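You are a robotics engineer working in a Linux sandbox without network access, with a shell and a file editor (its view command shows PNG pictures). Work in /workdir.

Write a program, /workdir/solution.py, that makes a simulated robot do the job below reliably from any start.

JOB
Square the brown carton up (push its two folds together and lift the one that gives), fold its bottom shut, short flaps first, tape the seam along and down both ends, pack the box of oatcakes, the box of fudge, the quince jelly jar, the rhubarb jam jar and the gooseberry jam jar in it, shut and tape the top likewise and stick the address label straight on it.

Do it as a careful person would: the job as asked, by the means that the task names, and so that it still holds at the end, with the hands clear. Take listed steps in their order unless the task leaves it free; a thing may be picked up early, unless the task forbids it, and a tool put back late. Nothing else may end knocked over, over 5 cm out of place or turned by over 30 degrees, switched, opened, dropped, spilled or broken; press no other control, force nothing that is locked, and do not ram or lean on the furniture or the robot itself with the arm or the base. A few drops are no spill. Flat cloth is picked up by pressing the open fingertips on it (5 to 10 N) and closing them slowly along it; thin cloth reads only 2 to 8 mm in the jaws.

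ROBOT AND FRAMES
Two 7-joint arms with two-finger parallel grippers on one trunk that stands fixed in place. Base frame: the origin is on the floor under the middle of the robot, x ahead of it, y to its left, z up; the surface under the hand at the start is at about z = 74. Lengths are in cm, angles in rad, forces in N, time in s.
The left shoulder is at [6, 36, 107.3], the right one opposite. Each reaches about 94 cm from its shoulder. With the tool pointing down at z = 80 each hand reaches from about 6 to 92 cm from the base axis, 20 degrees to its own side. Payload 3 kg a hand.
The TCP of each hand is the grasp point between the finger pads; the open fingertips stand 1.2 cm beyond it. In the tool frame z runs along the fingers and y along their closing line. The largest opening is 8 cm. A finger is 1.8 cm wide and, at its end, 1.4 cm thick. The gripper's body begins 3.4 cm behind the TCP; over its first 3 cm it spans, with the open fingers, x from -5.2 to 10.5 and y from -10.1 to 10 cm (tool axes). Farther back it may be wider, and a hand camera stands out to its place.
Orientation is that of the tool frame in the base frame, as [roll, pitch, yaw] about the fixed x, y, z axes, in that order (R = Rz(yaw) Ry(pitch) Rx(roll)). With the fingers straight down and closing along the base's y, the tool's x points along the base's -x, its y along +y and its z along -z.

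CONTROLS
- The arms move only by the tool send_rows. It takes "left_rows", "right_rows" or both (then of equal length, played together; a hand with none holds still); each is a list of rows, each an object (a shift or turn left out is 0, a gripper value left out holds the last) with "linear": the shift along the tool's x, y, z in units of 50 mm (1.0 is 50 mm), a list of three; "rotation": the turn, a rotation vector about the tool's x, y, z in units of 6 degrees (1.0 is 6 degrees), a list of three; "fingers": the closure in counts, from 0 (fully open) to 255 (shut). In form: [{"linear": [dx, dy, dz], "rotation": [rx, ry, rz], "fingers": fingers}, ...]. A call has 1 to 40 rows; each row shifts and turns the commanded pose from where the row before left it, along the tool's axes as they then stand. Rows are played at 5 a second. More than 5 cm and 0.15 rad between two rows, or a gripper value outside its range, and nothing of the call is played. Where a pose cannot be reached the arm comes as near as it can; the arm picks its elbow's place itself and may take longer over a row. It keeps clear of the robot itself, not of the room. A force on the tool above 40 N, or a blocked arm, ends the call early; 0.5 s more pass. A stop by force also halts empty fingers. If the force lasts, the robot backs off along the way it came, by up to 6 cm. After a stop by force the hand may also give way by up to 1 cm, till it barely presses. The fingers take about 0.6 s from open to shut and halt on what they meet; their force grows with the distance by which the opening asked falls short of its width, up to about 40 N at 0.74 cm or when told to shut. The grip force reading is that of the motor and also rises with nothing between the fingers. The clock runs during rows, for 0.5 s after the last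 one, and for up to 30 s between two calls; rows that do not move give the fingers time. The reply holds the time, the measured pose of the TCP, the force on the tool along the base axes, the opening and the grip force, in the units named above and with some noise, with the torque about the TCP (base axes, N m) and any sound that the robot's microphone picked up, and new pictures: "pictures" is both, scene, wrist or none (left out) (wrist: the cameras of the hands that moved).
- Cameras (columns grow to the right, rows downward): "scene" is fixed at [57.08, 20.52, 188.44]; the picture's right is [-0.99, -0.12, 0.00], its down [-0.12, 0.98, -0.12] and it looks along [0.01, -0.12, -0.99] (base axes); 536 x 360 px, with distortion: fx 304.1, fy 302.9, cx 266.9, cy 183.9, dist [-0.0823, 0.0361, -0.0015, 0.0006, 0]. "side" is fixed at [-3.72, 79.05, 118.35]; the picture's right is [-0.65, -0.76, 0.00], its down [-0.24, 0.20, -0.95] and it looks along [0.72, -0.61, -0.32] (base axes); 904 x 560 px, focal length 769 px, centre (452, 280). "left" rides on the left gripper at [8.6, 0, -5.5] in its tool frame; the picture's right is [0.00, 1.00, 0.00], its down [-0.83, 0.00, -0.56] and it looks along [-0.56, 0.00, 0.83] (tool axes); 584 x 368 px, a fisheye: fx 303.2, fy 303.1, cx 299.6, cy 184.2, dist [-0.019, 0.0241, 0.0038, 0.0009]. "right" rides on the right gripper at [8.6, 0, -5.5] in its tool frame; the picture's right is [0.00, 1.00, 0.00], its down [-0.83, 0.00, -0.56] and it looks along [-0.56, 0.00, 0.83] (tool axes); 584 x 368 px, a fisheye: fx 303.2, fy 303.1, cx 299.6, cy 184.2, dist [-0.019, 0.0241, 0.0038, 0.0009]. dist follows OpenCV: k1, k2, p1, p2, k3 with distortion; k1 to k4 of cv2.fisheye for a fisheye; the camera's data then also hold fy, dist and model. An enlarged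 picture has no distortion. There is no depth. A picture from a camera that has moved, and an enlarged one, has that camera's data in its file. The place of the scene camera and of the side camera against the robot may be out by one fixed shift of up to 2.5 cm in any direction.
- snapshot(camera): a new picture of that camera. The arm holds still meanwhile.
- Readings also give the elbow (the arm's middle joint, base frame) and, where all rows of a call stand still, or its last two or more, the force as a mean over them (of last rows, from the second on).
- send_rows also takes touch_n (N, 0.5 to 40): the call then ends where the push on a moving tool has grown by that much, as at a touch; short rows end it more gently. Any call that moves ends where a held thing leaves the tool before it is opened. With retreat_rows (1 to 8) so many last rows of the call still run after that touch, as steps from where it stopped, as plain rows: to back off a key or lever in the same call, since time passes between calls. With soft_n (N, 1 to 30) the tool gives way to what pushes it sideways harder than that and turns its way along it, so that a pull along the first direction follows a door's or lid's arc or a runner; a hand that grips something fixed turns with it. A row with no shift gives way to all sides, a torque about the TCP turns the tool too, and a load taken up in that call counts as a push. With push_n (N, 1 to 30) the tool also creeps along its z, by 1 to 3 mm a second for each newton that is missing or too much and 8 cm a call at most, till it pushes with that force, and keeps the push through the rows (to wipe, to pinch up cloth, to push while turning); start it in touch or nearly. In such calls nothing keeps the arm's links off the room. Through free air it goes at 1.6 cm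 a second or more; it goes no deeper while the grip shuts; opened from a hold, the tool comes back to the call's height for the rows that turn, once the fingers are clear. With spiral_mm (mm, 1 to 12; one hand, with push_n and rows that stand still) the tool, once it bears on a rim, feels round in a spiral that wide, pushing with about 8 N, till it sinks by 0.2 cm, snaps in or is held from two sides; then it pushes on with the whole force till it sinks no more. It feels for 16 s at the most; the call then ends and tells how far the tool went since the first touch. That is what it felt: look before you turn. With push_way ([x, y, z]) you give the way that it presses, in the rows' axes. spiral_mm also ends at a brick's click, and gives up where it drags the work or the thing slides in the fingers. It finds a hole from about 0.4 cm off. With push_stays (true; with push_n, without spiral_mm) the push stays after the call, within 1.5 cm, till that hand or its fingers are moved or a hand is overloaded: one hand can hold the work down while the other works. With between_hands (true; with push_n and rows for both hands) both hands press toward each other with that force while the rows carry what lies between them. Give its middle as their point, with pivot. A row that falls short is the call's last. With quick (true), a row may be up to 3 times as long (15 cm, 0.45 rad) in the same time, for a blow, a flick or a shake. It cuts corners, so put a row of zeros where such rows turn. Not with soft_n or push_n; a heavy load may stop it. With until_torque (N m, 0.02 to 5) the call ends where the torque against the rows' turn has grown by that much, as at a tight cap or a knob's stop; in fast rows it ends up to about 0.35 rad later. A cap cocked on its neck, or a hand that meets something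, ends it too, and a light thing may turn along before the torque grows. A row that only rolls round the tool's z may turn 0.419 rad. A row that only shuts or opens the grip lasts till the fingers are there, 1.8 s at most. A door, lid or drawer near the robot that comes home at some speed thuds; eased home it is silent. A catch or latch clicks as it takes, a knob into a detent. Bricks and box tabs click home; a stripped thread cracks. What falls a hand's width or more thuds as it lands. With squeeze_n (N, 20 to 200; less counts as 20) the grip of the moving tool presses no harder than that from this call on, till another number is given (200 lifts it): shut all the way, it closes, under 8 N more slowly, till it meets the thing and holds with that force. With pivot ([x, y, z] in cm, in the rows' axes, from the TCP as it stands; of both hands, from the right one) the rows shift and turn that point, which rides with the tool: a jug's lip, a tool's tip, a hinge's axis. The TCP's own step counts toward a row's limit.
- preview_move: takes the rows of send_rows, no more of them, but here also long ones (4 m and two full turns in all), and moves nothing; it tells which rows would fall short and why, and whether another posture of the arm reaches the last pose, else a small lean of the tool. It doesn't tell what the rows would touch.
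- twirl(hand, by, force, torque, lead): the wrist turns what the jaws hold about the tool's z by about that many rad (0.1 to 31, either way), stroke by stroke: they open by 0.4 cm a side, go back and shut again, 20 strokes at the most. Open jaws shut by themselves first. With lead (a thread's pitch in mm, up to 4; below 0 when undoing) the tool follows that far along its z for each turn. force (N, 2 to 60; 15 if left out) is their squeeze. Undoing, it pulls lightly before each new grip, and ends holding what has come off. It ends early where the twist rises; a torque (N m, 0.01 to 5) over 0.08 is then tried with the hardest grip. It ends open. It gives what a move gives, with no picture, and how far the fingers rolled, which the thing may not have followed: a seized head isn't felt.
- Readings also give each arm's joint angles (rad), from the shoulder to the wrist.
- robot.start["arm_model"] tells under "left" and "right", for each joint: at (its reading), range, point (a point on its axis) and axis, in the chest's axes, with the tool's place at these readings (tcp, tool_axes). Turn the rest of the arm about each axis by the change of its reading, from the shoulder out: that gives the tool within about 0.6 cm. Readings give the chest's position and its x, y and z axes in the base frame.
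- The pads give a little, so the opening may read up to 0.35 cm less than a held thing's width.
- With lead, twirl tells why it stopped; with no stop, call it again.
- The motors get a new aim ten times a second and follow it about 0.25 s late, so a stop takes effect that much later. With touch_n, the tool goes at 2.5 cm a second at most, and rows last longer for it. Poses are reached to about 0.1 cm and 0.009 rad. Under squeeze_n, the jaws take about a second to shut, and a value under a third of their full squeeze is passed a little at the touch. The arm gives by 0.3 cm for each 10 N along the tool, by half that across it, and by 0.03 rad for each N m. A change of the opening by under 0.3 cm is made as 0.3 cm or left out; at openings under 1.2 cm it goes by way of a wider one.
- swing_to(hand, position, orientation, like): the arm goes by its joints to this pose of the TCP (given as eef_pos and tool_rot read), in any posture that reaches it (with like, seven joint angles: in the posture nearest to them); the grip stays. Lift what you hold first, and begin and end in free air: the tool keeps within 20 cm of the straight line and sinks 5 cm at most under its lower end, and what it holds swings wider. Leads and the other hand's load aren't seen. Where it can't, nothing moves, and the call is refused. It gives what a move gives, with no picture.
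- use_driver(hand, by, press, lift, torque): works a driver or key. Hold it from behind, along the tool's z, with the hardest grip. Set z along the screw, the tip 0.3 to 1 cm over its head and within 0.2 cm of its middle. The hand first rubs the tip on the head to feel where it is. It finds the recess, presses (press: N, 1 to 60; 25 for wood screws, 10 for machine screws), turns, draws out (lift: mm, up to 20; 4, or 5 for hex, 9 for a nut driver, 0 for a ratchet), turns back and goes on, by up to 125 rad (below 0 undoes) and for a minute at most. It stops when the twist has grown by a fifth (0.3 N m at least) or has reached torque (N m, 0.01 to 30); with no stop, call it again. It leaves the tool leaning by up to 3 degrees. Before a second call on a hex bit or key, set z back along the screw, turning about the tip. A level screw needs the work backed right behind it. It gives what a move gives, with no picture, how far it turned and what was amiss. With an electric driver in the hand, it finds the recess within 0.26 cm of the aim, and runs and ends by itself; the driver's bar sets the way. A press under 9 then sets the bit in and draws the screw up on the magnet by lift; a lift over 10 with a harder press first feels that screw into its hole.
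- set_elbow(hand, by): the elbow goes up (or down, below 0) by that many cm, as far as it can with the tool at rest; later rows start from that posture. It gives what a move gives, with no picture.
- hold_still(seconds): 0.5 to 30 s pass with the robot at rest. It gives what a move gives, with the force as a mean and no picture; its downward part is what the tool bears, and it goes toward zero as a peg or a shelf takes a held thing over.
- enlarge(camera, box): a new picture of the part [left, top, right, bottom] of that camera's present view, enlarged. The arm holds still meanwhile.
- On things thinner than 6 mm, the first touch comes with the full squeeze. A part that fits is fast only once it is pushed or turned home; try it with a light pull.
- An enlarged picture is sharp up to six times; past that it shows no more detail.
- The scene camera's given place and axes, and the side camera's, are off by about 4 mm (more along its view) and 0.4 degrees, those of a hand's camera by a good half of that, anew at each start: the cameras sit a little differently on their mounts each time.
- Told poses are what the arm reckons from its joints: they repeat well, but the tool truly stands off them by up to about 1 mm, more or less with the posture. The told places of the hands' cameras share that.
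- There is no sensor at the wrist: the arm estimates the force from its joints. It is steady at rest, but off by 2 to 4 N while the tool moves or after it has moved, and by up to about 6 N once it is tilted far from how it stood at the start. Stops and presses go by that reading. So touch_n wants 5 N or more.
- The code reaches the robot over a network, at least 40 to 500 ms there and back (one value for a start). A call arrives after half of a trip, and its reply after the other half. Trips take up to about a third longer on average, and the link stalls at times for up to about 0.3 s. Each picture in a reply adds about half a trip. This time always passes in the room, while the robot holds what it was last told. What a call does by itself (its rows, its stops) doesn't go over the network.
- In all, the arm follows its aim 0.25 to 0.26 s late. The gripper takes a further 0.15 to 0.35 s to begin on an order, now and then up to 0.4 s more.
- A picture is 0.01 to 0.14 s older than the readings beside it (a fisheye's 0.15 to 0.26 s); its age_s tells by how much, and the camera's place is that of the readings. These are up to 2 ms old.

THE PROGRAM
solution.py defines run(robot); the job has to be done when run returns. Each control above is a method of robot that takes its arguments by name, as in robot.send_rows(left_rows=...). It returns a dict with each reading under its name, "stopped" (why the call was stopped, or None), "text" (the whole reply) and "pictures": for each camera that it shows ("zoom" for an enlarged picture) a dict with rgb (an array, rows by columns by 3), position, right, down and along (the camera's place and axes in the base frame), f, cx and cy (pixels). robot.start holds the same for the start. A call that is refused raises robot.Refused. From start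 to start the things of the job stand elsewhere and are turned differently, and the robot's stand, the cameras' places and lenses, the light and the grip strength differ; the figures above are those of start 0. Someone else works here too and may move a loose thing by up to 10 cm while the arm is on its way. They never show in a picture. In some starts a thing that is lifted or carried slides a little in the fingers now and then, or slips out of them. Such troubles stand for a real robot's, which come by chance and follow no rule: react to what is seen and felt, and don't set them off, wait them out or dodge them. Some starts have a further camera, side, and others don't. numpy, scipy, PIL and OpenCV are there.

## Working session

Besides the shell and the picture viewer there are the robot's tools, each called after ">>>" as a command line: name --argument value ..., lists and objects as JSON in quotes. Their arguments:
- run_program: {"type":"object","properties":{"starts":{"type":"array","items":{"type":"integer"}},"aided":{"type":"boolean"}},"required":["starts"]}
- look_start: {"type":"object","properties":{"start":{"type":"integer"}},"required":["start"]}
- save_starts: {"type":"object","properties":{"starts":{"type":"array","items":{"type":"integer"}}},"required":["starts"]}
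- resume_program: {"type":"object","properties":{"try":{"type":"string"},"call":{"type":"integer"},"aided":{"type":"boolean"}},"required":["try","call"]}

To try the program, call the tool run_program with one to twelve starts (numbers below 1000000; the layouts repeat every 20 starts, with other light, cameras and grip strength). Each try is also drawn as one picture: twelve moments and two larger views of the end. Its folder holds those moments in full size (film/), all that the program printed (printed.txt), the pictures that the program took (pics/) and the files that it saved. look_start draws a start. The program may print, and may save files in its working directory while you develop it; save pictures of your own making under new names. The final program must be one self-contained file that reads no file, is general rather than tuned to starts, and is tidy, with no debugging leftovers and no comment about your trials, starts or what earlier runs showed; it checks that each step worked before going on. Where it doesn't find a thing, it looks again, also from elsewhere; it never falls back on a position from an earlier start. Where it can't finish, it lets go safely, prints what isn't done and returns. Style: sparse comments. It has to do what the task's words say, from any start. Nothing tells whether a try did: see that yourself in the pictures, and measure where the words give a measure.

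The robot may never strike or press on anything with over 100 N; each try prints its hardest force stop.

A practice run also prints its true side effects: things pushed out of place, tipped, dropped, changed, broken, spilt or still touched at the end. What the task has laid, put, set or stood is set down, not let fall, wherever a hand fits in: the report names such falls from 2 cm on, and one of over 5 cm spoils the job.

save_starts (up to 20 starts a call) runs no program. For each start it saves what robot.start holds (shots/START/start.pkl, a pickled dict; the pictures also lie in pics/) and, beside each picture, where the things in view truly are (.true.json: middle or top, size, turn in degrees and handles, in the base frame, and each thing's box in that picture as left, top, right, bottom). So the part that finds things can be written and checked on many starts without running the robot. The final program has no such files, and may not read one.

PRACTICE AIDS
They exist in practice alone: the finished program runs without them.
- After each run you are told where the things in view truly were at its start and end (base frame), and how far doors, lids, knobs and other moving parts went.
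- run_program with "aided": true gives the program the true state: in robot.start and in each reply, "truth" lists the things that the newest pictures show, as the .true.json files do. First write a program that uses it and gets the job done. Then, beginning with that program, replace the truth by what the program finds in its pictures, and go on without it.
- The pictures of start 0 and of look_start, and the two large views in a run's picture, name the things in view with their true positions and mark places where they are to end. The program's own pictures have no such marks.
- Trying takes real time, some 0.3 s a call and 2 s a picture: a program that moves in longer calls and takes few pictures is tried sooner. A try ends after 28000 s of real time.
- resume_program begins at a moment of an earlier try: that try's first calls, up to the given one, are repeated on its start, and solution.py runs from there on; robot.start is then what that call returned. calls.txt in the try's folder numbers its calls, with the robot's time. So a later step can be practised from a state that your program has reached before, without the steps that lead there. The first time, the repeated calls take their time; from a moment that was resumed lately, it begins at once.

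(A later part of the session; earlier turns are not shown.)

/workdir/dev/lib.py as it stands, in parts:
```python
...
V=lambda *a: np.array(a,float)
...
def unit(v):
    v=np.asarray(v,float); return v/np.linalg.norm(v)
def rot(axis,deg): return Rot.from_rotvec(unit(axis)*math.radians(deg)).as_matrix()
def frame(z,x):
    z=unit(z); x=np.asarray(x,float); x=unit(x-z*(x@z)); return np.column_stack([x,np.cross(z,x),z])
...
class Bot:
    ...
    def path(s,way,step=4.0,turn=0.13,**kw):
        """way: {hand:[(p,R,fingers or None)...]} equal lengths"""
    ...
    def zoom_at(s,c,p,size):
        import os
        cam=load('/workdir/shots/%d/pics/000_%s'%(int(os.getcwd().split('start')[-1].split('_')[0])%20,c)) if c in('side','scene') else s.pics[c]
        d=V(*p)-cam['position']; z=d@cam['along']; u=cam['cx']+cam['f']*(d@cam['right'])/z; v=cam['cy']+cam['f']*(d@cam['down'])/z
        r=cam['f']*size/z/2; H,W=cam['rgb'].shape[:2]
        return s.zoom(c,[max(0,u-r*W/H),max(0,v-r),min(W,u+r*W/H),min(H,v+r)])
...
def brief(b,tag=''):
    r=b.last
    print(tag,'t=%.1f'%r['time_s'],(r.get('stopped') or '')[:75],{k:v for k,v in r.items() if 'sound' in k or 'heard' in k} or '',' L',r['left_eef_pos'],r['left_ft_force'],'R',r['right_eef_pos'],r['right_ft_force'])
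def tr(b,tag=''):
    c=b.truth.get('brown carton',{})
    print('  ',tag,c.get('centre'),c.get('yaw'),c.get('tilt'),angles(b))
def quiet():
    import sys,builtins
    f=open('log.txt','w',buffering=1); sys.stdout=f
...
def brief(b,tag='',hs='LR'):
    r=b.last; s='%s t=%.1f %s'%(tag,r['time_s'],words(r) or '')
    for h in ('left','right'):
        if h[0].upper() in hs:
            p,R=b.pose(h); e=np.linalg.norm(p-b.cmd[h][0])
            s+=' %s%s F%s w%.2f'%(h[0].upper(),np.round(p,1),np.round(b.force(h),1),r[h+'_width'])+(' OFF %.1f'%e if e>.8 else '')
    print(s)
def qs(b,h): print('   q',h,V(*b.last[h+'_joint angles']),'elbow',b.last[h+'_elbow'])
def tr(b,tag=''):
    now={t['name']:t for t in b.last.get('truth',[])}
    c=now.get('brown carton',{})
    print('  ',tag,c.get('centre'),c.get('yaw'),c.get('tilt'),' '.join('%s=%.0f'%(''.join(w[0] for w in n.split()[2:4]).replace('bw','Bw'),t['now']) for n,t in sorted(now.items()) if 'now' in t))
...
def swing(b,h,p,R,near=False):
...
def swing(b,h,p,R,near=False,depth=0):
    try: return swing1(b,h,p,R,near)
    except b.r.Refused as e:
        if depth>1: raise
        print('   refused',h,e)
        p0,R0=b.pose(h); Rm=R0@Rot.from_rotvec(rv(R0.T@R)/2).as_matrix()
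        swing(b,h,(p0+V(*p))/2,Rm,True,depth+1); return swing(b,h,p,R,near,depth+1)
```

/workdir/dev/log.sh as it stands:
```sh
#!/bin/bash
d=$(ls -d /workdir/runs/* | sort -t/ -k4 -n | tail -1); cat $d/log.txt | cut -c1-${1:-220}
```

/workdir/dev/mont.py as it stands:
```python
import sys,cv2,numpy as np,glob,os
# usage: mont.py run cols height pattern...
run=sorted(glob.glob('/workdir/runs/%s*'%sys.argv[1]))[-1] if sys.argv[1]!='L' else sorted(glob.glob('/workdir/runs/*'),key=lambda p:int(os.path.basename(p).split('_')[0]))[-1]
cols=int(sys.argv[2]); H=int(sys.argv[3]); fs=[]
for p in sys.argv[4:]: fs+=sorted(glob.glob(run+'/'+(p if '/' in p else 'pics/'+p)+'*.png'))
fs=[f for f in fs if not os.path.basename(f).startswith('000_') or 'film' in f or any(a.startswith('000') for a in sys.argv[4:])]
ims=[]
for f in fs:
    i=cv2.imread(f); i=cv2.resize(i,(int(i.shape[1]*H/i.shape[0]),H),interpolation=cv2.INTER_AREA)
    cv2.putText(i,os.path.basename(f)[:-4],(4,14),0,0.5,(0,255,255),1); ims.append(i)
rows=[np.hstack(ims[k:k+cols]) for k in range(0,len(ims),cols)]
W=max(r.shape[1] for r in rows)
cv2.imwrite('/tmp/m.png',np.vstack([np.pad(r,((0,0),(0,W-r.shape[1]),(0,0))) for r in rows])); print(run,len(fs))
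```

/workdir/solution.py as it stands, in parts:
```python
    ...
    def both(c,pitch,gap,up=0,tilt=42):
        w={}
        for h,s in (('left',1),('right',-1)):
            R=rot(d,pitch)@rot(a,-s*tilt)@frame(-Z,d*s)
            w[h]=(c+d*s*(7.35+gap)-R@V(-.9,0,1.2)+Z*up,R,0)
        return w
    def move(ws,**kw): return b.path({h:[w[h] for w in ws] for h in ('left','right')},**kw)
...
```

```bash
cd /workdir/runs; for r in 009 015 018 025; do echo "#### $r"; cat ${r}_start10/solution.py | tail -n +4; done
```

```text
#### 009
def run(robot):
    quiet()
    b=Bot(robot)
    c=b.truth['brown carton']; C=V(*c['centre']); C[2]=74
    ex=rot(Z,c['yaw'])@X; ey=np.cross(Z,ex)
    P=lambda s,t,z: C+ex*s+ey*t+Z*z
    RL=lambda t: rot(ey,-t)@frame(-Z,-ex)
    RR=lambda t: rot(ey,t)@frame(-Z,-ex)
    L=lambda s,z,t:(P(s,0,z)-RL(t)@V(-0.9,0,1.2),RL(t),100)
    R=lambda s,z,t:(P(s,0,z)-RR(t)@V(0.9,0,1.2),RR(t),100)
    st=lambda:print('     ',b.truth['brown carton']['centre'],b.truth['brown carton']['tilt'],b.truth['brown carton left wall']['now'])
    b.path({'right':[(P(26,0,25),frame(-Z,-ey),100)]})
    b.path({'left':[L(-15,12,7),L(-15,1,7),L(-15,.25,7)],'right':[R(9,12,0),R(9,2,0),R(9,.6,0)]},step=3); brief(b,'pressed')
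    for k in (1,2,3):
        b.go('right',*R(9-k*1.1,0.6,0),step=0.3); brief(b,'drag')
    b.go('right',*R(9-3,0.6,0),step=0.3); b.path({'right':[R(6,3,0),R(25-3,3,7)]})
    c=b.truth['brown carton']; C=V(*c['centre']); C[2]=74; st()
    b.path({'left':[L(-11,.25,7),L(-9.3,.25,7)],'right':[R(25,.87,7),R(23.3,.87,7)]},step=0.4)
    def arc(th,pre,dz=0): t=math.radians(th); return R(10+(14-pre)*math.cos(t),0.38+(14-pre)*math.sin(t)+dz,7)
    ths=[8,15,22,29,36,43,50,57,64,71]
    b.path({'left':[L(-10+np.interp(th,[8,30,70],[.7,.5,.2]),np.interp(th,[15,60],[.25,.85]),np.interp(th,[15,60],[7,28])) for th in ths],'right':[arc(th,np.interp(th,[8,30],[.7,.5])) for th in ths]},step=0.6); brief(b); st()
    b.go('right',*arc(78,0.7),step=0.6); brief(b); st()
    b.go('right',*arc(85,0.9),step=0.6); brief(b); st()
    b.path({'left':[L(-11,1,28),L(-12,12,25),L(-25,20,15)]},step=2); brief(b); st()
    for th in (94,102,110,120,130,140):
        b.go('right',*arc(th,np.interp(th,[90,120],[.8,0.1]),np.interp(th,[90,120],[0,.2])),step=0.6); brief(b,th); st()
    b.zoom_at('side',P(3,0,6),35)
    for th in (125,110,100):
        b.go('right',*arc(th,0.1,.2),step=0.8); brief(b,th); st()
    b.go('right',*arc(95,-3),step=0.8); st()
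    b.note(robot.hold_still(seconds=5)); tr(b)
    b.zoom_at('side',P(3,0,6),35)
#### 015
def run(robot):
    quiet()
    b=Bot(robot)
    C=V(50.7,1.5,74); ex=rot(Z,-94)@X; ey=np.cross(Z,ex)
    P=lambda s,t,z: C+ex*s+ey*t+Z*z
    p,R=b.pose('right'); qs(b,'right')
    Rp=frame(ey,ex)
    b.path({'right':[(p+Z*5,R,120),(V(42,-18,108),DOWN,120)]}); qs(b,'right')
    swing(b,'right',P(8,-18,30),Rp); tr(b)
    b.path({'right':[(P(1.5,-17,22),Rp,120),(P(1.5,-16,14.5),Rp,120),(P(1.5,-9.3,14.5),Rp,120)]}); brief(b); qs(b,'right')
    b.grip('right',255,3); brief(b); tr(b)
    if b.last['right_width']<0.1: return
    M=P(0.8,0,7.35); off=Rp.T@(b.cmd['right'][0]-M)
    def H(m,Rt): return V(*m)+Rt@off,Rt
    W=V(50,2,0)
    b.path({'right':[H(M+Z*8,Rp)]}); brief(b); tr(b); b.zoom_at('side',M+Z*8,45)
    for a in (45,90):
        swing(b,'right',*H(M+Z*11,rot(ex,-a)@Rp),near=True); tr(b)
    b.zoom_at('side',M+Z*8,45)
    b.path({'right':[H(W+Z*89,DOWN)]}); brief(b); tr(b); qs(b,'right')
    b.path({'right':[H(W+Z*86.5,DOWN)]},step=1); brief(b); tr(b)
    b.path({'right':[H(W+Z*85.8,DOWN)]},step=.5); brief(b); tr(b)
    b.grip('right',100,3); tr(b)
    b.go('right',b.cmd['right'][0]+Z*8); tr(b); b.zoom_at('side',W+Z*86,45)
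    for n,t in b.truth.items():
        if n=='brown carton' or 'wall' in n: print({k:v for k,v in t.items() if k!='box'})
#### 018
def edge(H,d,th,pre,R,half=1.4):
    t=math.radians(th); u=Z*math.cos(t)+d*math.sin(t); n=-d*math.cos(t)+Z*math.sin(t)
    if th<=90: return H+u*(7-pre)+n*.35+d*.17+Z*1.2,R,255
    return H+u*(7-half)+n*.35+d*half+Z*1.2,R,255
def run(robot):
    quiet()
    b=Bot(robot)
    RL=frame(-Z,Y)
    b.path({'left':[(V(52,27,106),RL,255),(V(40,4.3,103),RL,255)],'right':[(V(49,-15,108),DOWN,0),(V(45,-25,108),DOWN,0)]})
    for name,sg in (('right',1),('left',-1)):
        b.snap('scene'); t=b.truth['brown carton %s bottom flap'%name]; print(t)
        a=unit(V(*t['axis'])*V(1,1,0)); a*=np.sign(a[1]); d=np.cross(a,Z)*sg
        H=V(*t['pivot'])+a*2.0
        b.path({'left':[edge(H,d,0,-2,RL)]}); f0=b.force('left')
        for pre in (-.1,.1,.3):
            b.path({'left':[edge(H,d,0,pre,RL)]},step=.4); brief(b,pre,'L')
        for ths in ([4,8],[14,20],[28,36,45],[55,65],[78,90],[100,110,118]):
            b.path({'left':[edge(H,d,th,np.interp(th,[20,60],[.35,0.1]),RL) for th in ths]},step=.6); brief(b,ths[-1],'L'); tr(b)
        b.zoom_at('side',V(50,2,88),40)
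        b.path({'left':[edge(H,d,th,0,RL) for th in (100,85,70,55,40)]},step=1); brief(b,'back','L'); tr(b)
        b.go('left',b.cmd['left'][0]*V(1,1,0)+Z*102); tr(b)
    b.zoom_at('side',V(50,2,88),40)
#### 025
def edge(H,d,th,pre,tilt,f):
    R=rot(np.cross(Z,d),-tilt)@frame(-Z,-d)
    t=math.radians(th); u=Z*math.cos(t)+d*math.sin(t); n=-d*math.cos(t)+Z*math.sin(t)
    if th+tilt<=90: return H+u*(7-pre)+n*.35-R[:,0]*.17-R[:,2]*1.2,R,f
    return H+u*(7-pre-.73)+n*.35-R[:,0]*.9-R[:,2]*1.2,R,f
def run(robot):
    quiet()
    b=Bot(robot)
    def geo():
        t=b.truth['brown carton back bottom flap']; t2=b.truth['brown carton front bottom flap']
        a=unit(V(*t['axis'])*V(1,1,0)); a*=np.sign(a[0]); d=np.cross(Z,a); H=V(*t['pivot']); H2=V(*t2['pivot'])
        return a,d,H,H2,(H+H2)/2
    a,d,H,H2,M=geo(); print(M,H,H2)
    RL=frame(-Z,d)
    b.go('left',M+d*6+Z*14,RL,0)
    swing(b,'left',M+d*3.7+Z*13,RL)
    swing(b,'right',*edge(H-d*5,d,0,-6,25,120)[:2])
    b.zoom_at('side',b.cmd['right'][0]+Z*6,25)
    b.path({'left':[(M+d*3.7+Z*6,RL,0),(M+d*3.7+Z*1.1,RL,0)]},step=1.5); brief(b,'held'); tr(b)
    b.path({'right':[edge(H,d,0,-3,25,120),edge(H,d,0,-1,25,120)]})
    T=lambda th:np.interp(th,[0,35],[25,45]); PRE=lambda th:np.interp(th,[20,50],[.45,0.45])
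    b.path({'right':[edge(H,d,th,PRE(th),T(th),120) for th in (0,5,10,15,20,28,35,41)]},step=.6); brief(b,41); tr(b)
    b.path({'left':[(M+d*3.9+Z*5,RL,0),(M+d*4.2+Z*9.5,RL,0),(M+d*10+Z*13,RL,120)]},step=2); brief(b,'left up'); tr(b)
    for ths in ([48,55],[65,75,85],[91]):
        b.path({'right':[edge(H,d,th,PRE(th),45,120) for th in ths]},step=.8); brief(b,ths[-1]); tr(b)
    a,d,_,H2,M=geo()
    swing(b,'left',*edge(H2+d*2,-d,0,-5,20,120)[:2])
    b.path({'left':[edge(H2,-d,0,-3,20,120),edge(H2,-d,0,-1,20,120)]})
    T2=lambda th:np.interp(th,[0,40],[20,45])
    for ths in ([0],[5,10,15,20],[28,36,45,52]):
        b.path({'left':[edge(H2,-d,th,PRE(th),T2(th),120) for th in ths]},step=.6); brief(b,ths[-1]); tr(b)
    b.zoom_at('side',V(50,2,90),36)
    b.path({'right':[edge(H,d,th,.45,45,120) for th in (80,65,50,35)]+[edge(H,d,20,-3,45,120),(V(50,-25,104),rot(Z,90)@DOWN,0)]},step=1.5); brief(b,'right off'); tr(b)
    for ths in ([65,75,85],[91],[80,65,50,35]):
        b.path({'left':[edge(H2,-d,th,.45,45,120) for th in ths]},step=.8); brief(b,ths[-1],'L'); tr(b)
    b.go('left',b.cmd['left'][0]+Z*8+d*4); tr(b); b.zoom_at('side',V(50,2,90),36)
    a,d,H,H2,M=geo()
    RH=rot(d,-35)@frame(-Z,-a)
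    def hold(th):
        t=math.radians(th); y=7-5.6*math.sin(t)+.35*math.cos(t); z=5.6*math.cos(t)+.35*math.sin(t)
        return M-a*7.0+Z*z-RH@V(.9,0,1.2),RH,255*(1-min(2*y,8)/8)
    swing(b,'left',hold(30)[0]+Z*9,RH)
    b.path({'left':[(hold(30)[0]+Z*2,RH,0)]})
    for ths in ([30],[40,50],[60,70],[80,88],[91],[94]):
        b.path({'left':[hold(th) for th in ths]},step=.7); brief(b,ths[-1],'L'); tr(b)
    b.zoom_at('side',V(50,2,90),36); qs(b,'left'); print(M,a)
```

```bash
cd /workdir/runs; for r in 026 027 031 034; do echo "#### $r"; cat ${r}_start10/solution.py | tail -n +7; done
```

```text
#### 026
    M=V(50.4,1.0,91.05); a=unit(V(1,-.055,0)); d=np.cross(Z,a)
    b.go('left',b.cmd['left'][0]-Z*.3); brief(b)
    G=V(57.5,-34.3,74); grip=V(-3.3,-1.6,2.9); p=G+grip
    b.go('right',p+Z*20,DOWN,100); swing(b,'right',p+Z*15,DOWN)
    b.path({'right':[(p+Z*6,DOWN,100),(p,DOWN,100)]},step=2); b.grip('right',255); brief(b,'grip','R'); print(b.last['right_grasp_force'])
    b.go('right',p+Z*22,DOWN,step=3); b.note(robot.hold_still(seconds=.5)); brief(b,'up','R'); print(b.truth['red tape gun'])
    roller=DOWN.T@(V(14.15,-5.1,2.9)-grip)
    def T(x,z,psi):
        Rt=rot(d,-psi)@frame(d,Z); return M+a*x+Z*z-Rt@roller,Rt
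    swing(b,'right',T(14,2,10)[0]-d*18,T(0,0,10)[1])
    b.path({'right':[T(14,2,10),T(14,-5,10)]}); b.note(robot.hold_still(seconds=.5)); brief(b,'pre','R'); print(b.truth.get('red tape gun')); qs(b,'right')
    f0=b.force('right'); t0=V(*b.last['right_ft_torque'])
    def rep(tag): print(tag,words(b.last),'F',b.force('right')-f0,'T',V(*b.last['right_ft_torque'])-t0,'w',b.last['right_width'],'L',b.force('left'))
    for x in (12.2,11.8,11.4,11.0,10.7):
        b.go('right',*T(x,-5,10),step=.3); rep(x)
    b.zoom_at('scene',M+a*10,30)
    for z in (-3.5,-2,-.8):
        b.go('right',*T(10.7,z,10),step=.5); rep(z); tr(b)
    b.zoom_at('scene',M+a*10,30)
    for x,z in ((10.7,0),(10.5,.5),(10,.8),(9,.8),(7,.8),(5,.8)):
        b.go('right',*T(x,z,10),step=.5); rep((x,z))
    tr(b); b.zoom_at('scene',M+a*10,30); b.zoom_at('side',M+a*6,24); print(list(b.truth))
#### 027
    M=V(50.4,1.0,91.05); a=unit(V(1,-.055,0)); d=np.cross(Z,a)
    grip=V(-3.3,-1.6,2.9)
    roller=DOWN.T@(V(14.15,-5.1,2.9)-grip)
    def T(x,z,psi):
        Rt=rot(d,-psi)@frame(d,Z); return M+a*x+Z*z-Rt@roller,Rt
    def rep(tag): print(tag,words(b.last),'F',b.force('right'),'T',V(*b.last['right_ft_torque']),'w',b.last['right_width'],'L',b.force('left'))
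    p,R=b.pose('left'); b.path({'left':[(p+Z*4-a,R,None),(p+Z*8+d*20,R,120)]}); rep('left off'); tr(b)
    RL=frame(-Z,d); swing(b,'left',M+d*22+Z*10,RL)
    b.zoom_at('side',M+a*3,24)
    for x,z,psi in ((0,.8,10),(-5,.8,20),(-9,.8,35)):
        b.go('right',*T(x,z,psi),step=1); rep((x,z))
    tr(b); b.zoom_at('side',M-a*3,24)
    b.path({'left':[(M+a*4+d*5+Z*6,RL,120),(M+a*4+d*5+Z*.7,RL,120)]},step=2); rep('held')
    for x,z,psi in ((-10,.8,45),(-10.7,.3,48),(-10.9,-.5,48),(-10.9,-1.5,48),(-10.9,-3,48),(-10.9,-4.5,48),(-10.9,-6,48)):
        b.go('right',*T(x,z,psi),step=.5); rep((x,z))
    tr(b); b.zoom_at('side',M-a*10-Z*2,16)
    for x,z,psi in ((-10.9,-6,43),(-10.9,-6,38),(-11.5,-6,33),(-13,-6,33),(-15,-6,33)):
        b.go('right',*T(x,z,psi),step=.5); rep((x,z,psi)); b.zoom_at('side',M-a*10-Z*2,16)
    tr(b)
#### 031
    M=V(50.4,1.0,91.05); a=unit(V(1,-.055,0)); d=np.cross(Z,a)
    grip=V(-3.3,-1.6,2.9)
    roller=DOWN.T@(V(14.15,-5.1,2.9)-grip)
    def T(x,z,psi):
        Rt=rot(d,-psi)@frame(d,Z); return M+a*x+Z*z-Rt@roller-d*1.6,Rt
    def rep(tag): print(tag,[w for w in words(b.last) if 'hardest' not in w],'F',b.force('right'),'T',V(*b.last['right_ft_torque']),'w',b.last['right_width'],'L',b.force('left'))
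    b.cmd['right']=T(-11,-5.1,62)
    for x,z,psi in ((-11,-5.1,56),(-11,-5.1,52),(-11,-5.1,49),(-11,-5.1,46),(-11.1,-5.1,43),(-11.2,-5.1,40),(-11.35,-5.1,37),(-11.5,-5.1,34)):
        b.go('right',*T(x,z,psi),step=.5); rep((x,z,psi))
    b.path({'right':[T(-15,-5,40),T(-18,0,40)]}); b.zoom_at('side',M-a*10-Z*4,16)
    tr(b)
#### 034
def run2(robot):
    quiet()
    b=Bot(robot)
    p,R=b.pose('left'); b.go('left',p+Z*12+Y*12)
    p,R=b.pose('right'); qs(b,'right'); b.path({'right':[(p+Z*5,R),(V(45,-6,113),rot(Y,-20)@frame(Y,Z)),(V(58,-17,111),rot(Y,-10)@frame(Y,Z))]}); qs(b,'right'); brief(b)
    G=V(57.5,-34.3,74); g=G+V(-3.3,-1.6,4.1)
    swing(b,'right',g+Z*22,DOWN)
    b.path({'right':[(g+Z*2,DOWN)]}); b.go('right',g-Z*1,step=.4,touch_n=6); brief(b,'gun down','R'); b.grip('right',100,3); b.go('right',g+Z*22); b.snap('scene'); print(b.truth['red tape gun'])
    C=V(50.5,1.1,85.85); a=unit(V(1,-.02,0)); d=np.cross(Z,a)
    def both(c,pitch,gap,up=0,tilt=30):
        w={}
        for h,s in (('left',1),('right',-1)):
            R=rot(d,pitch)@rot(a,-s*tilt)@frame(-Z,d*s)
            w[h]=(c+d*s*(7.35+gap)-R@V(-.9,0,1.2)+Z*up,R,0)
        return w
    def move(ws,**kw): return b.path({h:[w[h] for w in ws] for h in ('left','right')},**kw)
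    for p0,p1,z0,z1 in ((-45,45,85.85,84.35),(-55,35,84.35,79.2)):
        c0=V(C[0],C[1],z0); c1=V(C[0],C[1],z1)
        w=both(c0,p0,5,14)
        for h in w: swing(b,h,*w[h][:2])
        move([both(c0,p0,2.5,0),both(c0,p0,1,0)]); brief(b,'near')
        for gap in (.3,0,-.3,-.5): move([both(c0,p0,gap)],step=.4); brief(b,gap)
        hi=V(C[0],C[1],91.5)
        move([both(hi,p0,-.5)],step=1.5); brief(b,'up'); tr(b)
        move([both(hi,t,-.5) for t in np.linspace(p0,(p0+p1)/2,7)[1:]]); brief(b,'half'); tr(b); b.zoom_at('side',hi,50)
        move([both(hi,t,-.5) for t in np.linspace((p0+p1)/2,p1,7)[1:]]); brief(b,'turned'); tr(b); qs(b,'left'); qs(b,'right')
        move([both(c1+Z*1,p1,-.5)],step=1.5); move([both(c1-Z*.1,p1,-.5)],step=.4); brief(b,'down'); tr(b); b.zoom_at('side',hi-Z*5,50)
        move([both(c1,p1,2.5)],step=1); move([both(c1,p1,5,16)]); brief(b,'off'); tr(b)
    for n,t in b.truth.items():
        if n=='brown carton' or 'top flap' in n or 'inside' in n: print({k:v for k,v in t.items() if k not in('box','handles','moves','shut_open')})
```

View /workdir/start0/pics/000_side.png

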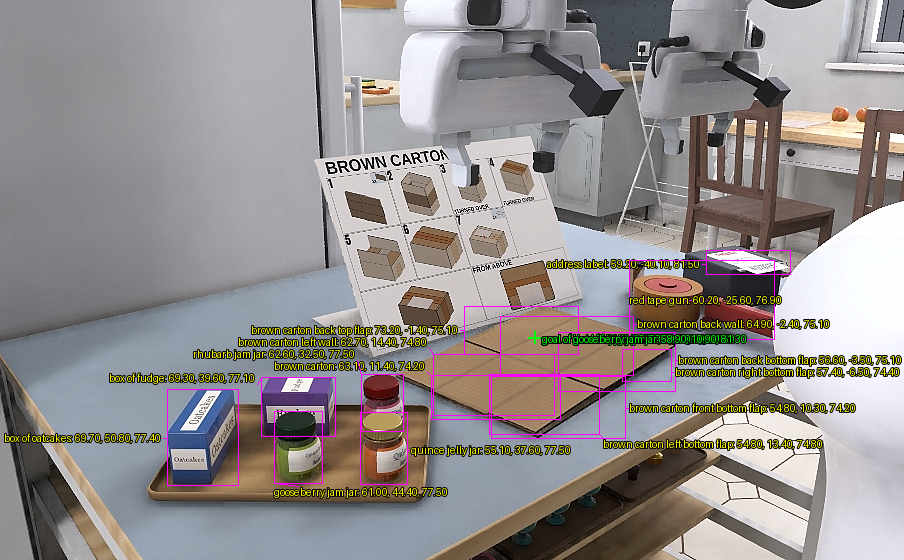

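```bash
cd /workdir; cat runs/035_start10/log.txt | cut -c1-230 | head -30; echo; cat runs/034_start10/log.txt | cut -c1-230 | sed -n 5,32p
```

```text
   swing left e0.000 [ 0.18 -0.14  0.    2.45  0.94  0.95 -2.03] got [ 0.18 -0.14  0.01  2.45  0.94  0.95 -2.02] t=245.4 
   swing right e0.000 [ 0.24 -0.16  0.01  2.47  0.99  0.88 -1.98] got [ 0.32 -0.16 -0.07  2.47  0.98  0.87 -1.97] t=248.8 
near t=256.3  L[50.5 10.9 86. ] F[-0.9  1.5 -0.4] w7.98 R[50.1 -8.7 86. ] F[ 0.1 -1.9 -1.4] w8.00
   q left [-1.32 -0.82  1.88  2.6   2.54  1.14 -3.22] elbow [7.49, 10.0, 126.99]
   q right [-1.26 -0.83  1.9   2.57  2.62  1.05 -3.19] elbow [5.92, -9.79, 126.8]
0.3 t=257.2  L[50.4 10.2 86. ] F[-0.7  2.  -0.8] w7.98 R[50.1 -8.  86.1] F[-1.  -2.2 -0.5] w8.00
0 t=258.0  L[50.4 10.  86. ] F[-1.   3.  -0.8] w7.98 R[50.1 -7.7 86.1] F[-1.1 -3.9 -1.1] w8.00
-0.3 t=258.8  L[50.5 10.  86. ] F[-1.5  7.4 -0.8] w7.98 R[50.1 -7.7 86.1] F[-1.6 -8.1 -1. ] w8.00
-0.5 t=259.5  L[50.5 10.  86.1] F[-1.7 11.5 -1.3] w7.98 R[50.  -7.7 86.1] F[ -0.7 -11.5   0.3] w8.00
turned t=265.8 ['stopped in row 22 (left hand): the force on the tool passed its limit at 44 N (the readings are from after the stop); the commanded pose is now the measured one'] L[51.8  9.6 93.6] F[0.2 2.4 5.9] w7.90 R[51.6 -7.3
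    [49.8, 7.7, 86.1] -177.0 90 bb=90 Bw=93 fb=90 ft=0 lb=90 lw=87 rb=90 rw=87
   q left [-1.79 -0.65  1.93  2.13  1.36  1.63 -1.9 ] elbow [18.22, 16.9, 130.8]
   q right [-1.74 -0.61  1.94  2.14  1.4   1.56 -1.85] elbow [17.1, -17.01, 131.49]
down t=268.4 ['stopped in row 5 (right hand): the force on the tool passed its limit at 49 N (the readings are from after the stop); the commanded pose is now the measured one'] L[51.7  9.5 92.2] F[0.7 1.1 0. ] w7.98 R[52.  -7.8 9
    [50.2, 7.2, 88.2] -175.0 100 bb=90 Bw=93 fb=90 ft=-1 lb=90 lw=87 rb=90 rw=87
off t=269.5 ['stopped in row 3 (right hand): the force on the tool passed its limit at 74 N (the readings are from after the stop); the commanded pose is now the measured one'] L[51.7  9.9 90.9] F[ 2.7  1.9 -1.2] w7.98 R[52.4 -8.4
    [48.7, 6.8, 85.9] -171.0 90 bb=90 bt=1 Bw=93 fb=90 ft=-0 lb=90 lw=87 rb=90
near t=273.3  L[50.4 10.8 84.7] F[-1.3  2.   0.3] w7.98 R[49.9 -8.8 84.8] F[-0.5 -2.  -1.3] w8.00
   q left [-1.41 -0.74  1.97  2.59  2.61  1.11 -3.38] elbow [9.62, 11.31, 128.39]
   q right [-1.35 -0.76  1.98  2.57  2.67  1.05 -3.33] elbow [8.0, -10.81, 127.99]
0.3 t=274.2  L[50.3 10.4 84.8] F[0.  5.  0.3] w8.00 R[49.9 -8.4 84.8] F[-0.9 -5.6  0.1] w8.00
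0 t=275.0  L[50.3  9.9 84.7] F[-0.2  3.   0.6] w7.98 R[49.9 -7.9 84.8] F[ 0.6 -4.8 -0.7] w8.00
-0.3 t=275.8  L[50.3  9.9 84.8] F[-0.5  6.6 -0.2] w7.98 R[49.9 -7.8 84.8] F[-1.  -7.6 -0.1] w8.00
-0.5 t=276.5  L[50.3  9.9 84.7] F[-0.3  9.8  0.2] w7.98 R[50.  -7.8 84.8] F[ -2.4 -11.6  -1.9] w8.00
turned t=282.8 ['stopped in row 21 (right hand): the force on the tool passed its limit at 44 N (the readings are from after the stop); the commanded pose is now the measured one'] L[50.7  9.5 92. ] F[0.  0.6 0.9] w7.98 R[51.1 -7.
    [50.6, 7.7, 86.1] 178.0 90 bb=90 Bw=93 fb=90 ft=1 lb=90 lw=87 rb=90 rw=87
   q left [-1.77 -0.6   1.97  2.17  1.33  1.51 -1.93] elbow [17.6, 17.5, 131.61]
   q right [-1.7  -0.53  1.94  2.2   1.37  1.42 -1.91] elbow [15.99, -18.39, 132.99]
down t=285.2 ['stopped in row 5 (right hand): the force on the tool passed its limit at 46 N (the readings are from after the stop); the commanded pose is now the measured one'] L[50.7  9.5 90. ] F[1.  3.2 0.6] w7.98 R[51.6 -7.3 9
    [50.5, 7.8, 85.9] -180.0 90 bb=90 Bw=93 fb=90 ft=1 lb=90 lw=87 rb=90 rw=87

gun down t=240.9 ["stopped in row 7 (right hand): the force on the tool changed by as much as was asked; the commanded pose now lies on the row's line, as far along as the tool got"] R[ 54.2 -36.   78.1] F[ 0.1 -0.4 -2. ] w2.18
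{'name': 'red tape gun', 'centre': [57.4, -34.2, 76.9], 'size': [30.7, 12.5, 5.8], 'yaw': 0.0, 'tilt': 0, 'foot_top_z': [74.0, 79.8], 'handles': [[48.1, -35.9, 76.9]]}
   swing left e0.000 [-0.72 -0.55  1.21  2.63  2.11  0.6  -3.02] got [-0.72 -0.55  1.22  2.63  2.12  0.6  -3.02] t=247.3 
   swing right e0.000 [-0.79 -0.8   1.35  2.64  2.17  0.7  -2.82] got [-0.79 -0.8   1.35  2.64  2.16  0.71 -2.81] t=251.9 
near t=253.6  L[50.3 10.9 86.3] F[-0.8  1.7 -1.6] w7.98 R[50.  -8.6 86.2] F[-0.9  0.7 -0.1] w8.00
0.3 t=254.6  L[50.3 10.6 86.3] F[-0.4 10.7 -1.5] w7.98 R[49.9 -8.3 86.2] F[ -0.5 -10.4  -1.6] w8.00
0 t=255.3  L[50.3 10.4 86.3] F[-0.2 14.6 -1.4] w7.98 R[49.9 -8.2 86.3] F[  0.2 -14.   -1.6] w8.00
-0.3 t=256.1  L[50.2 10.4 86.3] F[-0.4 19.1 -1.6] w7.98 OFF 0.8 R[50.  -8.2 86.2] F[  0.4 -19.3  -1. ] w8.00 OFF 0.8
-0.5 t=256.8  L[50.2 10.3 86.3] F[ 0.7 21.2 -1.6] w7.98 OFF 1.0 R[50.  -8.1 86.3] F[  0.5 -21.5  -1.1] w8.00 OFF 1.0
up t=258.2  L[50.2 10.2 91.8] F[ 0.1 22.  -2.2] w7.98 OFF 0.9 R[50.  -8.1 91.9] F[  0.8 -24.3  -2.1] w8.00 OFF 1.0
    [50.6, 8.4, 91.5] -180.0 89 bb=90 bt=1 Bw=93 fb=90 ft=1 lb=90 rb=90 rw=87
half t=261.1  L[50.9 10.2 92.2] F[ 1.3 23.1  0.5] w7.98 OFF 1.0 R[50.6 -8.  92.2] F[ -1.9 -23.6  -0.7] w8.00 OFF 1.0
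    [50.8, 8.4, 91.7] -179.0 91 bb=90 bt=1 Bw=93 fb=90 ft=1 lb=90 rb=90 rw=87
turned t=264.3  L[51.4 10.2 92. ] F[ 0.5 22.1  0.4] w7.98 OFF 0.9 R[51.1 -8.1 92. ] F[ -2.3 -20.2  -1.2] w8.00 OFF 1.0
    [51.0, 8.3, 91.6] -97.0 91 bb=90 bt=1 Bw=93 fb=90 ft=1 lb=90 rb=90 rw=87
   q left [-2.03 -0.72  2.15  1.89  1.12  1.81 -1.67] elbow [23.02, 17.51, 128.1]
   q right [-1.97 -0.73  2.11  1.91  1.19  1.8  -1.63] elbow [21.98, -16.39, 127.9]
down t=267.0  L[51.4 10.2 84.7] F[ 0.5 21.9  1.7] w7.98 OFF 1.0 R[51.2 -8.1 84.7] F[ -0.4 -22.2   0.5] w8.00 OFF 1.0
    [51.0, 8.3, 84.4] -93.0 91 bb=90 bt=1 Bw=93 fb=90 ft=1 lb=90 lw=87 rb=90 rw=87
off t=270.0  L[ 51.4  14.8 100.8] F[0.4 0.1 0.8] w7.98 R[ 50.8 -12.6 100.8] F[-2.9 -0.5 -1.7] w8.00
    [50.7, 8.5, 84.4] -90.0 93 bb=90 bt=1 Bw=93 fb=90 ft=1 lb=90 rb=90 rt=0 rw=87
   swing left e0.000 [-0.88 -1.02  1.45  2.73  2.46  0.92 -3.01] got [-0.89 -1.02  1.45  2.73  2.46  0.93 -3.01] t=272.9 
   swing right e0.000 [ 1.79 -1.08 -1.55  2.63 -2.55  0.58  0.31] got [ 1.78 -1.06 -1.54  2.63 -2.52  0.55  0.31] t=281.1 
near t=281.9 ['stopped in row 2 (right hand): the force on the tool passed its limit at 69 N (the readings are from after the stop); the commanded pose is now the measured one'] L[50.4 14.8 98.1] F[-0.8  0.4 -0.2] w7.98 R[ 50.  -1
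0.3 t=287.5 ['stopped in row 26 (right hand): the force on the tool passed its limit at 51 N (the readings are from after the stop); the commanded pose is now the measured one'] L[50.3 12.  89.6] F[-1.6  1.7  0.1] w7.98 R[ 50.2 -1
0 t=289.0 ['stopped in row 5 (right hand): the force on the tool passed its limit at 47 N (the readings are from after the stop); the commanded pose is now the measured one'] L[50.2 11.7 88.8] F[-1.9  3.  -1.4] w7.98 R[50.3 -9.9 9
-0.3 t=290.9 ['stopped in row 5 (right hand): the force on the tool passed its limit at 50 N (the readings are from after the stop); the commanded pose is now the measured one'] L[50.2 11.4 88.2] F[-0.6  2.1 -1.3] w7.98 R[50.4 -9.
-0.5 t=292.3 ['stopped in row 5 (right hand): the force on the tool passed its limit at 46 N (the readings are from after the stop); the commanded pose is now the measured one'] L[50.2 11.2 87.6] F[-1.1  1.9 -0.5] w7.98 R[50.5 -9.
```

```bash
cd /workdir; python3 - <<'E'
import cv2,numpy as np
ims=[cv2.resize(cv2.imread(f'shots/{i}/pics/000_scene.png'),(402,270),interpolation=cv2.INTER_AREA) for i in range(20)]
for i,m in enumerate(ims): cv2.putText(m,str(i),(4,16),0,.6,(0,255,255),2)
cv2.imwrite('/tmp/m.png',np.vstack([np.hstack(ims[k:k+4]) for k in range(0,20,4)]))
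E
```

```text
(no output)
```

View /tmp/m.png

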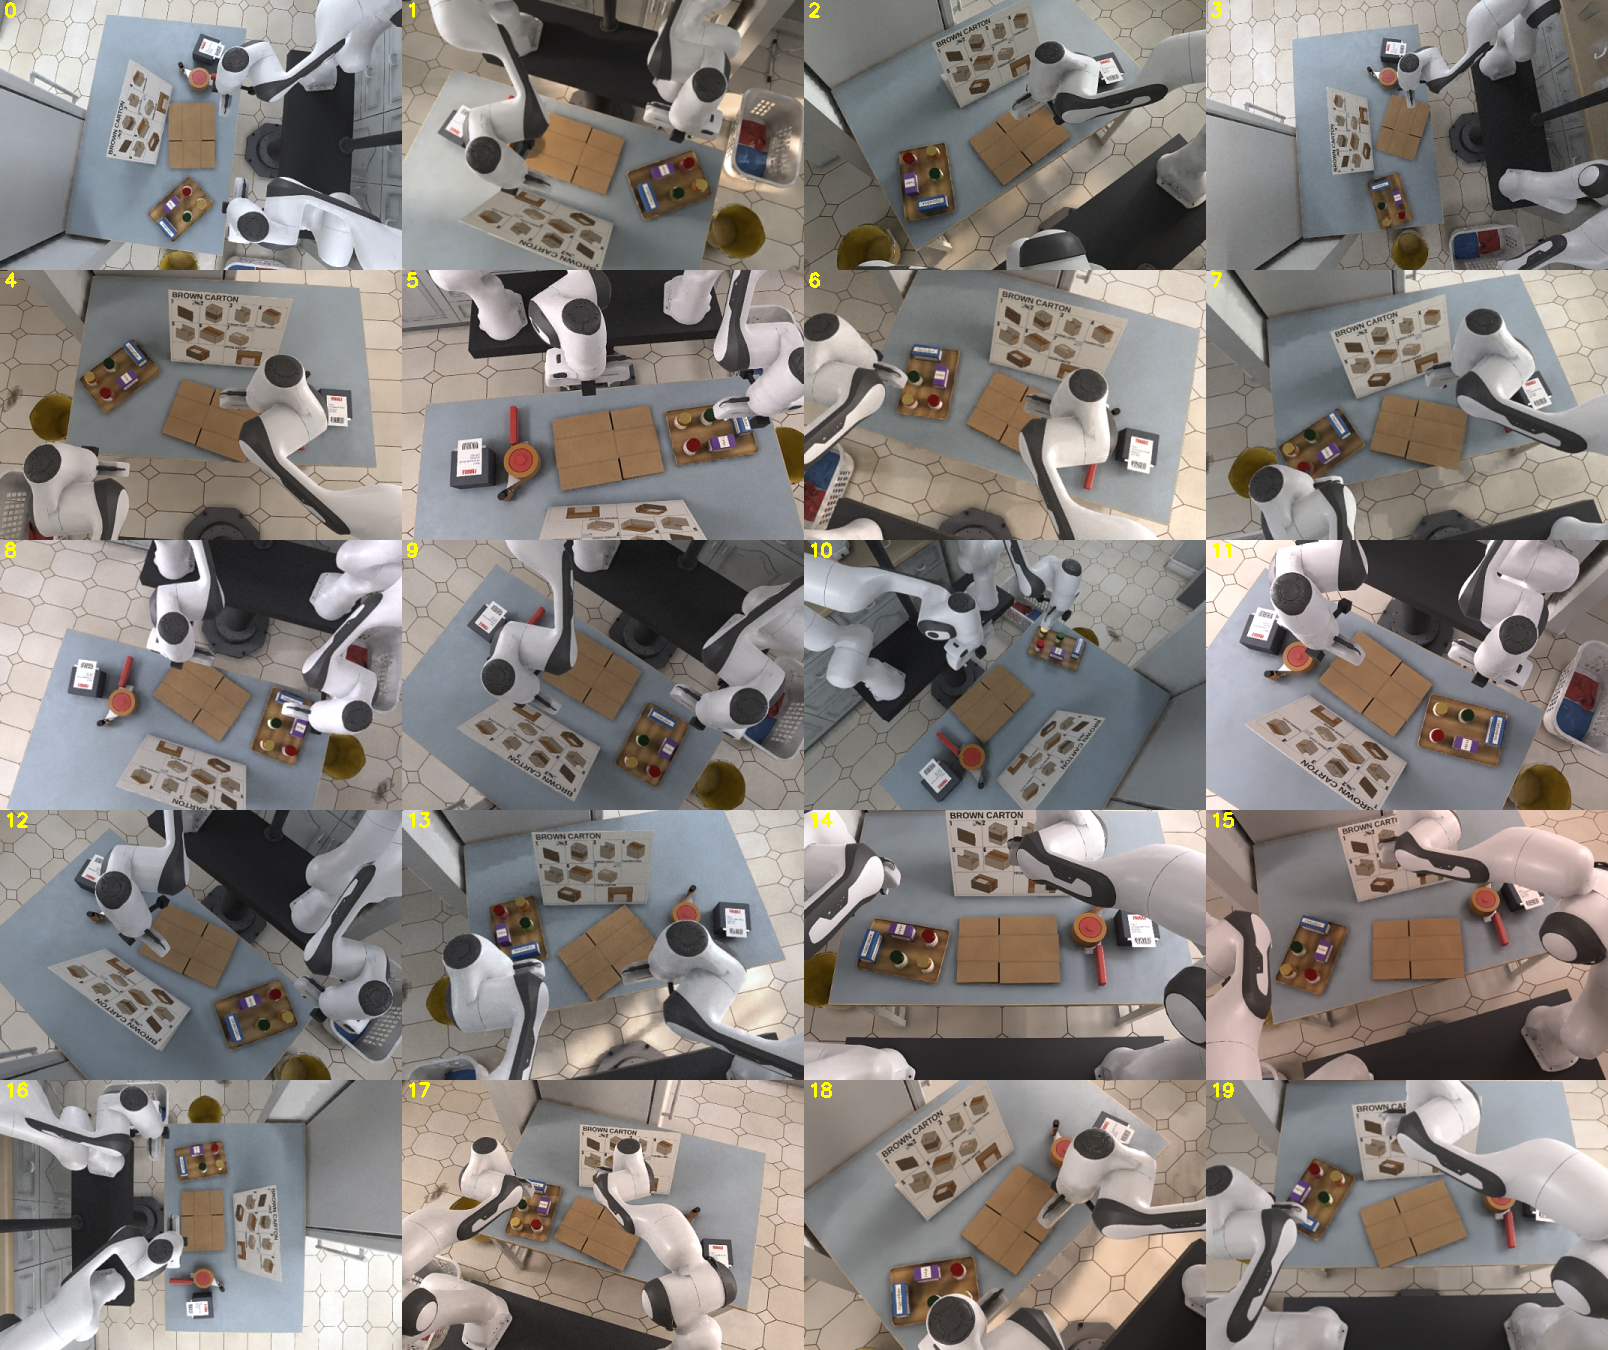

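```bash
cd /workdir; python3 - <<'E'
s=open('solution.py').read()
s=s.replace("""        for gap in (.3,0,-.3,-.5): move([both(c0,p0,gap)],step=.4); brief(b,gap)
        hi=V(C[0],C[1],91.5)
        move([both(hi,p0,-.5)],step=1.5)
        move([both(hi,t,-.5) for t in np.linspace(p0,p1,13)[1:]]); brief(b,'turned'); tr(b); qs(b,'left'); qs(b,'right')
        if z1<80: c1[2]=79.15
        move([both(c1+Z*1,p1,-.5)],step=1.5); move([both(c1-Z*.1,p1,-.5)],step=.4); brief(b,'down'); tr(b); b.zoom_at('side',hi-Z*5,50)""",
"""        G=-.9
        for gap in (0,G): move([both(c0,p0,gap)],step=.4); brief(b,gap)
        hi=V(C[0],C[1],91.5)
        move([both(c0+Z,p0,G)],step=.5); brief(b,'lift1'); tr(b)
        move([both(hi,p0,G)],step=1.5); brief(b,'lift'); tr(b); b.zoom_at('side',hi-Z*5,50)
        for ts in np.linspace(p0,p1,13)[1:].reshape(3,4):
            r=move([both(hi,t,G) for t in ts]); brief(b,'turned'); tr(b)
            if r['stopped']: return
        qs(b,'left'); qs(b,'right')
        if z1<80: c1[2]=79.15
        move([both(c1+Z*1,p1,G)],step=1.5); move([both(c1-Z*.1,p1,G)],step=.4); brief(b,'down'); tr(b); b.zoom_at('side',hi-Z*5,50)""")
open('solution.py','w').write(s)
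E
```

```text
(no output)
```

>>> resume_program --try "runs/034_start10" --call 162 --aided true

```text
start 10: the program ran to its end; ended at 267 s after 11 calls; force stops 1, the hardest at 46 N; side effects: parcel is still touched; parcel back is still touched; parcel back bottom is still touched; parcel front bottom is still touched; picture: runs/036_start10/film.png
truly, at the start (base frame, cm): brown carton middle [50.5, -1.3, 74.2], turned -94.0 degrees; box of oatcakes middle [65.4, 41.2, 77.4], turned -73.0 degrees; brown carton inside top [46.3, -1.0, 81.3], turned -94.0 degrees; box of fudge middle [59.1, 31.9, 77.1], turned -73.0 degrees; quince jelly jar middle [46.0, 37.8, 77.5], turned -73.0 degrees; rhubarb jam jar middle [49.7, 29.5, 77.5], turned -73.0 degrees; gooseberry jam jar middle [54.6, 40.5, 77.5], turned -73.0 degrees; address label middle [55.2, -48.4, 81.5], turned -92.0 degrees; preserves tray middle [56.4, 36.4, 74.5], turned -73.0 degrees; brown carton left bottom flap middle [42.7, 2.3, 74.8], turned to 0.0 degrees (shut 90.0, open 0.0); brown carton front bottom flap middle [42.1, -0.7, 74.2], turned to 0.0 degrees (shut 90.0, open 0.0); brown carton back bottom flap middle [41.1, -14.6, 75.1], turned to 0.0 degrees (shut 90.0, open 0.0); brown carton left wall middle [50.7, 1.7, 74.8], turned to 2.0 degrees (shut 90.0, open 0.0); brown carton back wall middle [49.5, -15.2, 75.1], turned to 178.0 degrees (shut 90.0, open 0.0); brown carton right bottom flap middle [41.3, -17.7, 74.4], turned to -0.0 degrees (shut 90.0, open 0.0); brown carton left top flap middle [58.6, 1.1, 74.8], turned to 0.0 degrees (shut 90.0, open 0.0)
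truly, at the end (base frame, cm): brown carton middle [51.4, 8.2, 86.0], turned 178.0 degrees; box of oatcakes middle [65.4, 41.2, 77.4], turned -73.0 degrees; brown carton inside top [51.2, 1.1, 90.2], turned 178.0 degrees; box of fudge middle [59.1, 31.9, 77.1], turned -73.0 degrees; quince jelly jar middle [46.0, 37.8, 77.5], turned -73.0 degrees; rhubarb jam jar middle [49.7, 29.5, 77.5], turned -73.0 degrees; gooseberry jam jar middle [54.6, 40.5, 77.5], turned -73.0 degrees; address label middle [55.2, -48.4, 81.5], turned -92.0 degrees; brown carton front bottom flap middle [51.3, 4.7, 90.8], turned to 90.0 degrees (shut 90.0, open 0.0); brown carton back bottom flap middle [50.4, -2.5, 90.8], turned to 90.0 degrees (shut 90.0, open 0.0); brown carton back wall middle [50.2, -6.1, 86.0], turned to 92.6 degrees (shut 90.0, open 0.0); brown carton left bottom flap middle [57.5, 1.0, 90.4], turned to 89.7 degrees (shut 90.0, open 0.0); brown carton right bottom flap middle [44.2, 1.1, 90.5], turned to 89.7 degrees (shut 90.0, open 0.0); brown carton left wall middle [61.0, 0.7, 85.9], turned to 87.4 degrees (shut 90.0, open 0.0); brown carton right wall middle [40.6, 1.4, 86.1], turned to 87.4 degrees (shut 90.0, open 0.0); brown carton front top flap middle [51.3, 8.2, 77.6], turned to 1.0 degrees (shut 90.0, open 0.0)
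truly, parts that move: brown carton left bottom flap turns from 90 (shut) to 0 (open) degrees: 0 at the start, 0 to 89.7 on the way, 89.7 at the end; brown carton front bottom flap turns from 90 (shut) to 0 (open) degrees: 0 at the start, 0 to 90 on the way, 90 at the end; brown carton back bottom flap turns from 90 (shut) to 0 (open) degrees: 0 at the start, 0 to 90 on the way, 90 at the end; brown carton left wall turns from 90 (shut) to 0 (open) degrees: 2 at the start, 2 to 87.4 on the way, 87.4 at the end; brown carton back wall turns from 90 (shut) to 0 (open) degrees: 178 at the start, 92.6 to 178 on the way, 92.6 at the end; brown carton right bottom flap turns from 90 (shut) to 0 (open) degrees: -0 at the start, -0 to 89.7 on the way, 89.7 at the end; brown carton left top flap turns from 90 (shut) to 0 (open) degrees: 0 at the start, 0 to 0 on the way, 0 at the end; brown carton front top flap turns from 90 (shut) to 0 (open) degrees: 1.8 at the start, 1 to 1.8 on the way, 1 at the end
```

```bash
cd /workdir; dev/log.sh 200; python3 dev/mont.py L 4 280 '*zoom'
```

```text
   swing left e0.000 [ 0.18 -0.14  0.    2.45  0.94  0.95 -2.03] got [ 0.17 -0.14  0.02  2.44  0.95  0.95 -2.02] t=245.4 
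   swing right e0.000 [ 0.24 -0.16  0.01  2.47  0.99  0.88 -1.98] got [ 0.32 -0.16 -0.07  2.47  0.98  0.88 -1.97] t=248.9 
near t=256.3  L[50.5 11.  86. ] F[-0.7  1.5 -0.5] w7.98 R[50.1 -8.7 86. ] F[ 0.2 -1.7 -0.7] w8.00
   q left [-1.32 -0.82  1.88  2.6   2.54  1.14 -3.22] elbow [7.4, 10.0, 127.01]
   q right [-1.26 -0.82  1.9   2.57  2.62  1.05 -3.19] elbow [5.91, -9.79, 126.79]
0 t=257.5  L[50.5 10.  86. ] F[-0.7  2.3  0. ] w7.98 R[50.  -7.7 86. ] F[-0.3 -2.1  0.2] w8.00
-0.9 t=258.6  L[50.5  9.9 86. ] F[-0.9 18.5  0.1] w7.98 OFF 0.9 R[50.2 -7.7 86. ] F[ -0.7 -18.6   0.2] w8.00 OFF 0.9
lift1 t=259.6  L[50.5  9.9 87. ] F[-1.  18.7 -1.9] w7.98 OFF 0.9 R[50.1 -7.7 87.1] F[ -1.5 -18.2  -3. ] w8.00 OFF 0.9
    [50.9, 8.3, 85.9] 179.0 90 bb=90 bt=1 Bw=93 fb=90 ft=1 lb=90 rb=90 rw=87
lift t=260.9  L[50.4  9.9 91.6] F[-0.1 16.1 -1. ] w7.98 OFF 0.8 R[50.2 -7.6 91.6] F[ -1.3 -16.4  -1.2] w8.00
    [50.8, 8.3, 85.9] 179.0 90 bb=90 bt=1 Bw=93 fb=90 ft=1 lb=90 rb=90 rw=87
turned t=263.2  L[50.7  9.8 91.8] F[-0.3 18.8  1.2] w7.98 R[50.3 -7.7 91.8] F[ -1.  -19.7  -1.2] w8.00 OFF 0.9
    [50.7, 8.3, 85.9] 179.0 90 bb=90 bt=1 Bw=93 fb=90 ft=1 lb=90 lw=87 rb=90
turned t=265.5  L[51.   9.  92.7] F[-1.1  1.4 24.6] w7.90 OFF 0.9 R[50.8 -6.9 92.8] F[-1.7 -1.  24.7] w7.90 OFF 1.1
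    [50.9, 8.3, 85.9] 178.0 90 bb=90 Bw=93 fb=90 ft=1 lb=90 lw=87 rb=90 rw=87
turned t=266.8 ['stopped in row 4 (right hand): the force on the tool passed its limit at 46 N (the readings are from after the stop); the commanded pose is now the measured one'] L[51.5  9.1 93.6] F[
    [51.4, 8.2, 86.1] 178.0 90 bb=90 Bw=93 fb=90 ft=1 lb=90 lw=87 rb=90 rw=87
/workdir/runs/036_start10 1
```

```bash
cd /workdir; cat > solution.py <<'E'
import sys,os
sys.path.insert(0,'/workdir/dev')
from lib import *
def run(robot):
    try: run2(robot)
    except Exception as e: print('FAILED',repr(e))
def run2(robot):
    quiet()
    b=Bot(robot)
    C=V(50.5,1.1,85.85); a=unit(V(1,-.02,0)); d=np.cross(Z,a)
    def both(c,pitch,gap,up=0,tilt=42,f=0):
        w={}
        for h,s in (('left',1),('right',-1)):
            R=rot(d,pitch)@rot(a,-s*tilt)@frame(-Z,d*s)
            w[h]=(c+d*s*(7.35+gap)-R@V(-.9,0,1.2)+Z*up,R,f)
        return w
    def move(ws,**kw): return b.path({h:[w[h] for w in ws] for h in ('left','right')},**kw)
    w=both(C,0,8,16)
    for h in w: swing(b,h,*w[h][:2])
    for tilt,f,G in ((42,0,-.7),(42,100,-.7),(42,255,-.7),(60,0,-.7),(36,0,-.7),(30,0,-.4)):
        move([both(C,0,3,0,tilt,f)]*2+[both(C,0,1,0,tilt,f)]); move([both(C,0,G,0,tilt,f)],step=.5); brief(b,(tilt,f))
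        move([both(C,0,G,2,tilt,f)],step=.7); brief(b,' up'); tr(b)
        move([both(C,0,G,0,tilt,f)],step=.7); move([both(C,0,2,0,tilt,f)],step=1)
E
```

```text
(no output)
```

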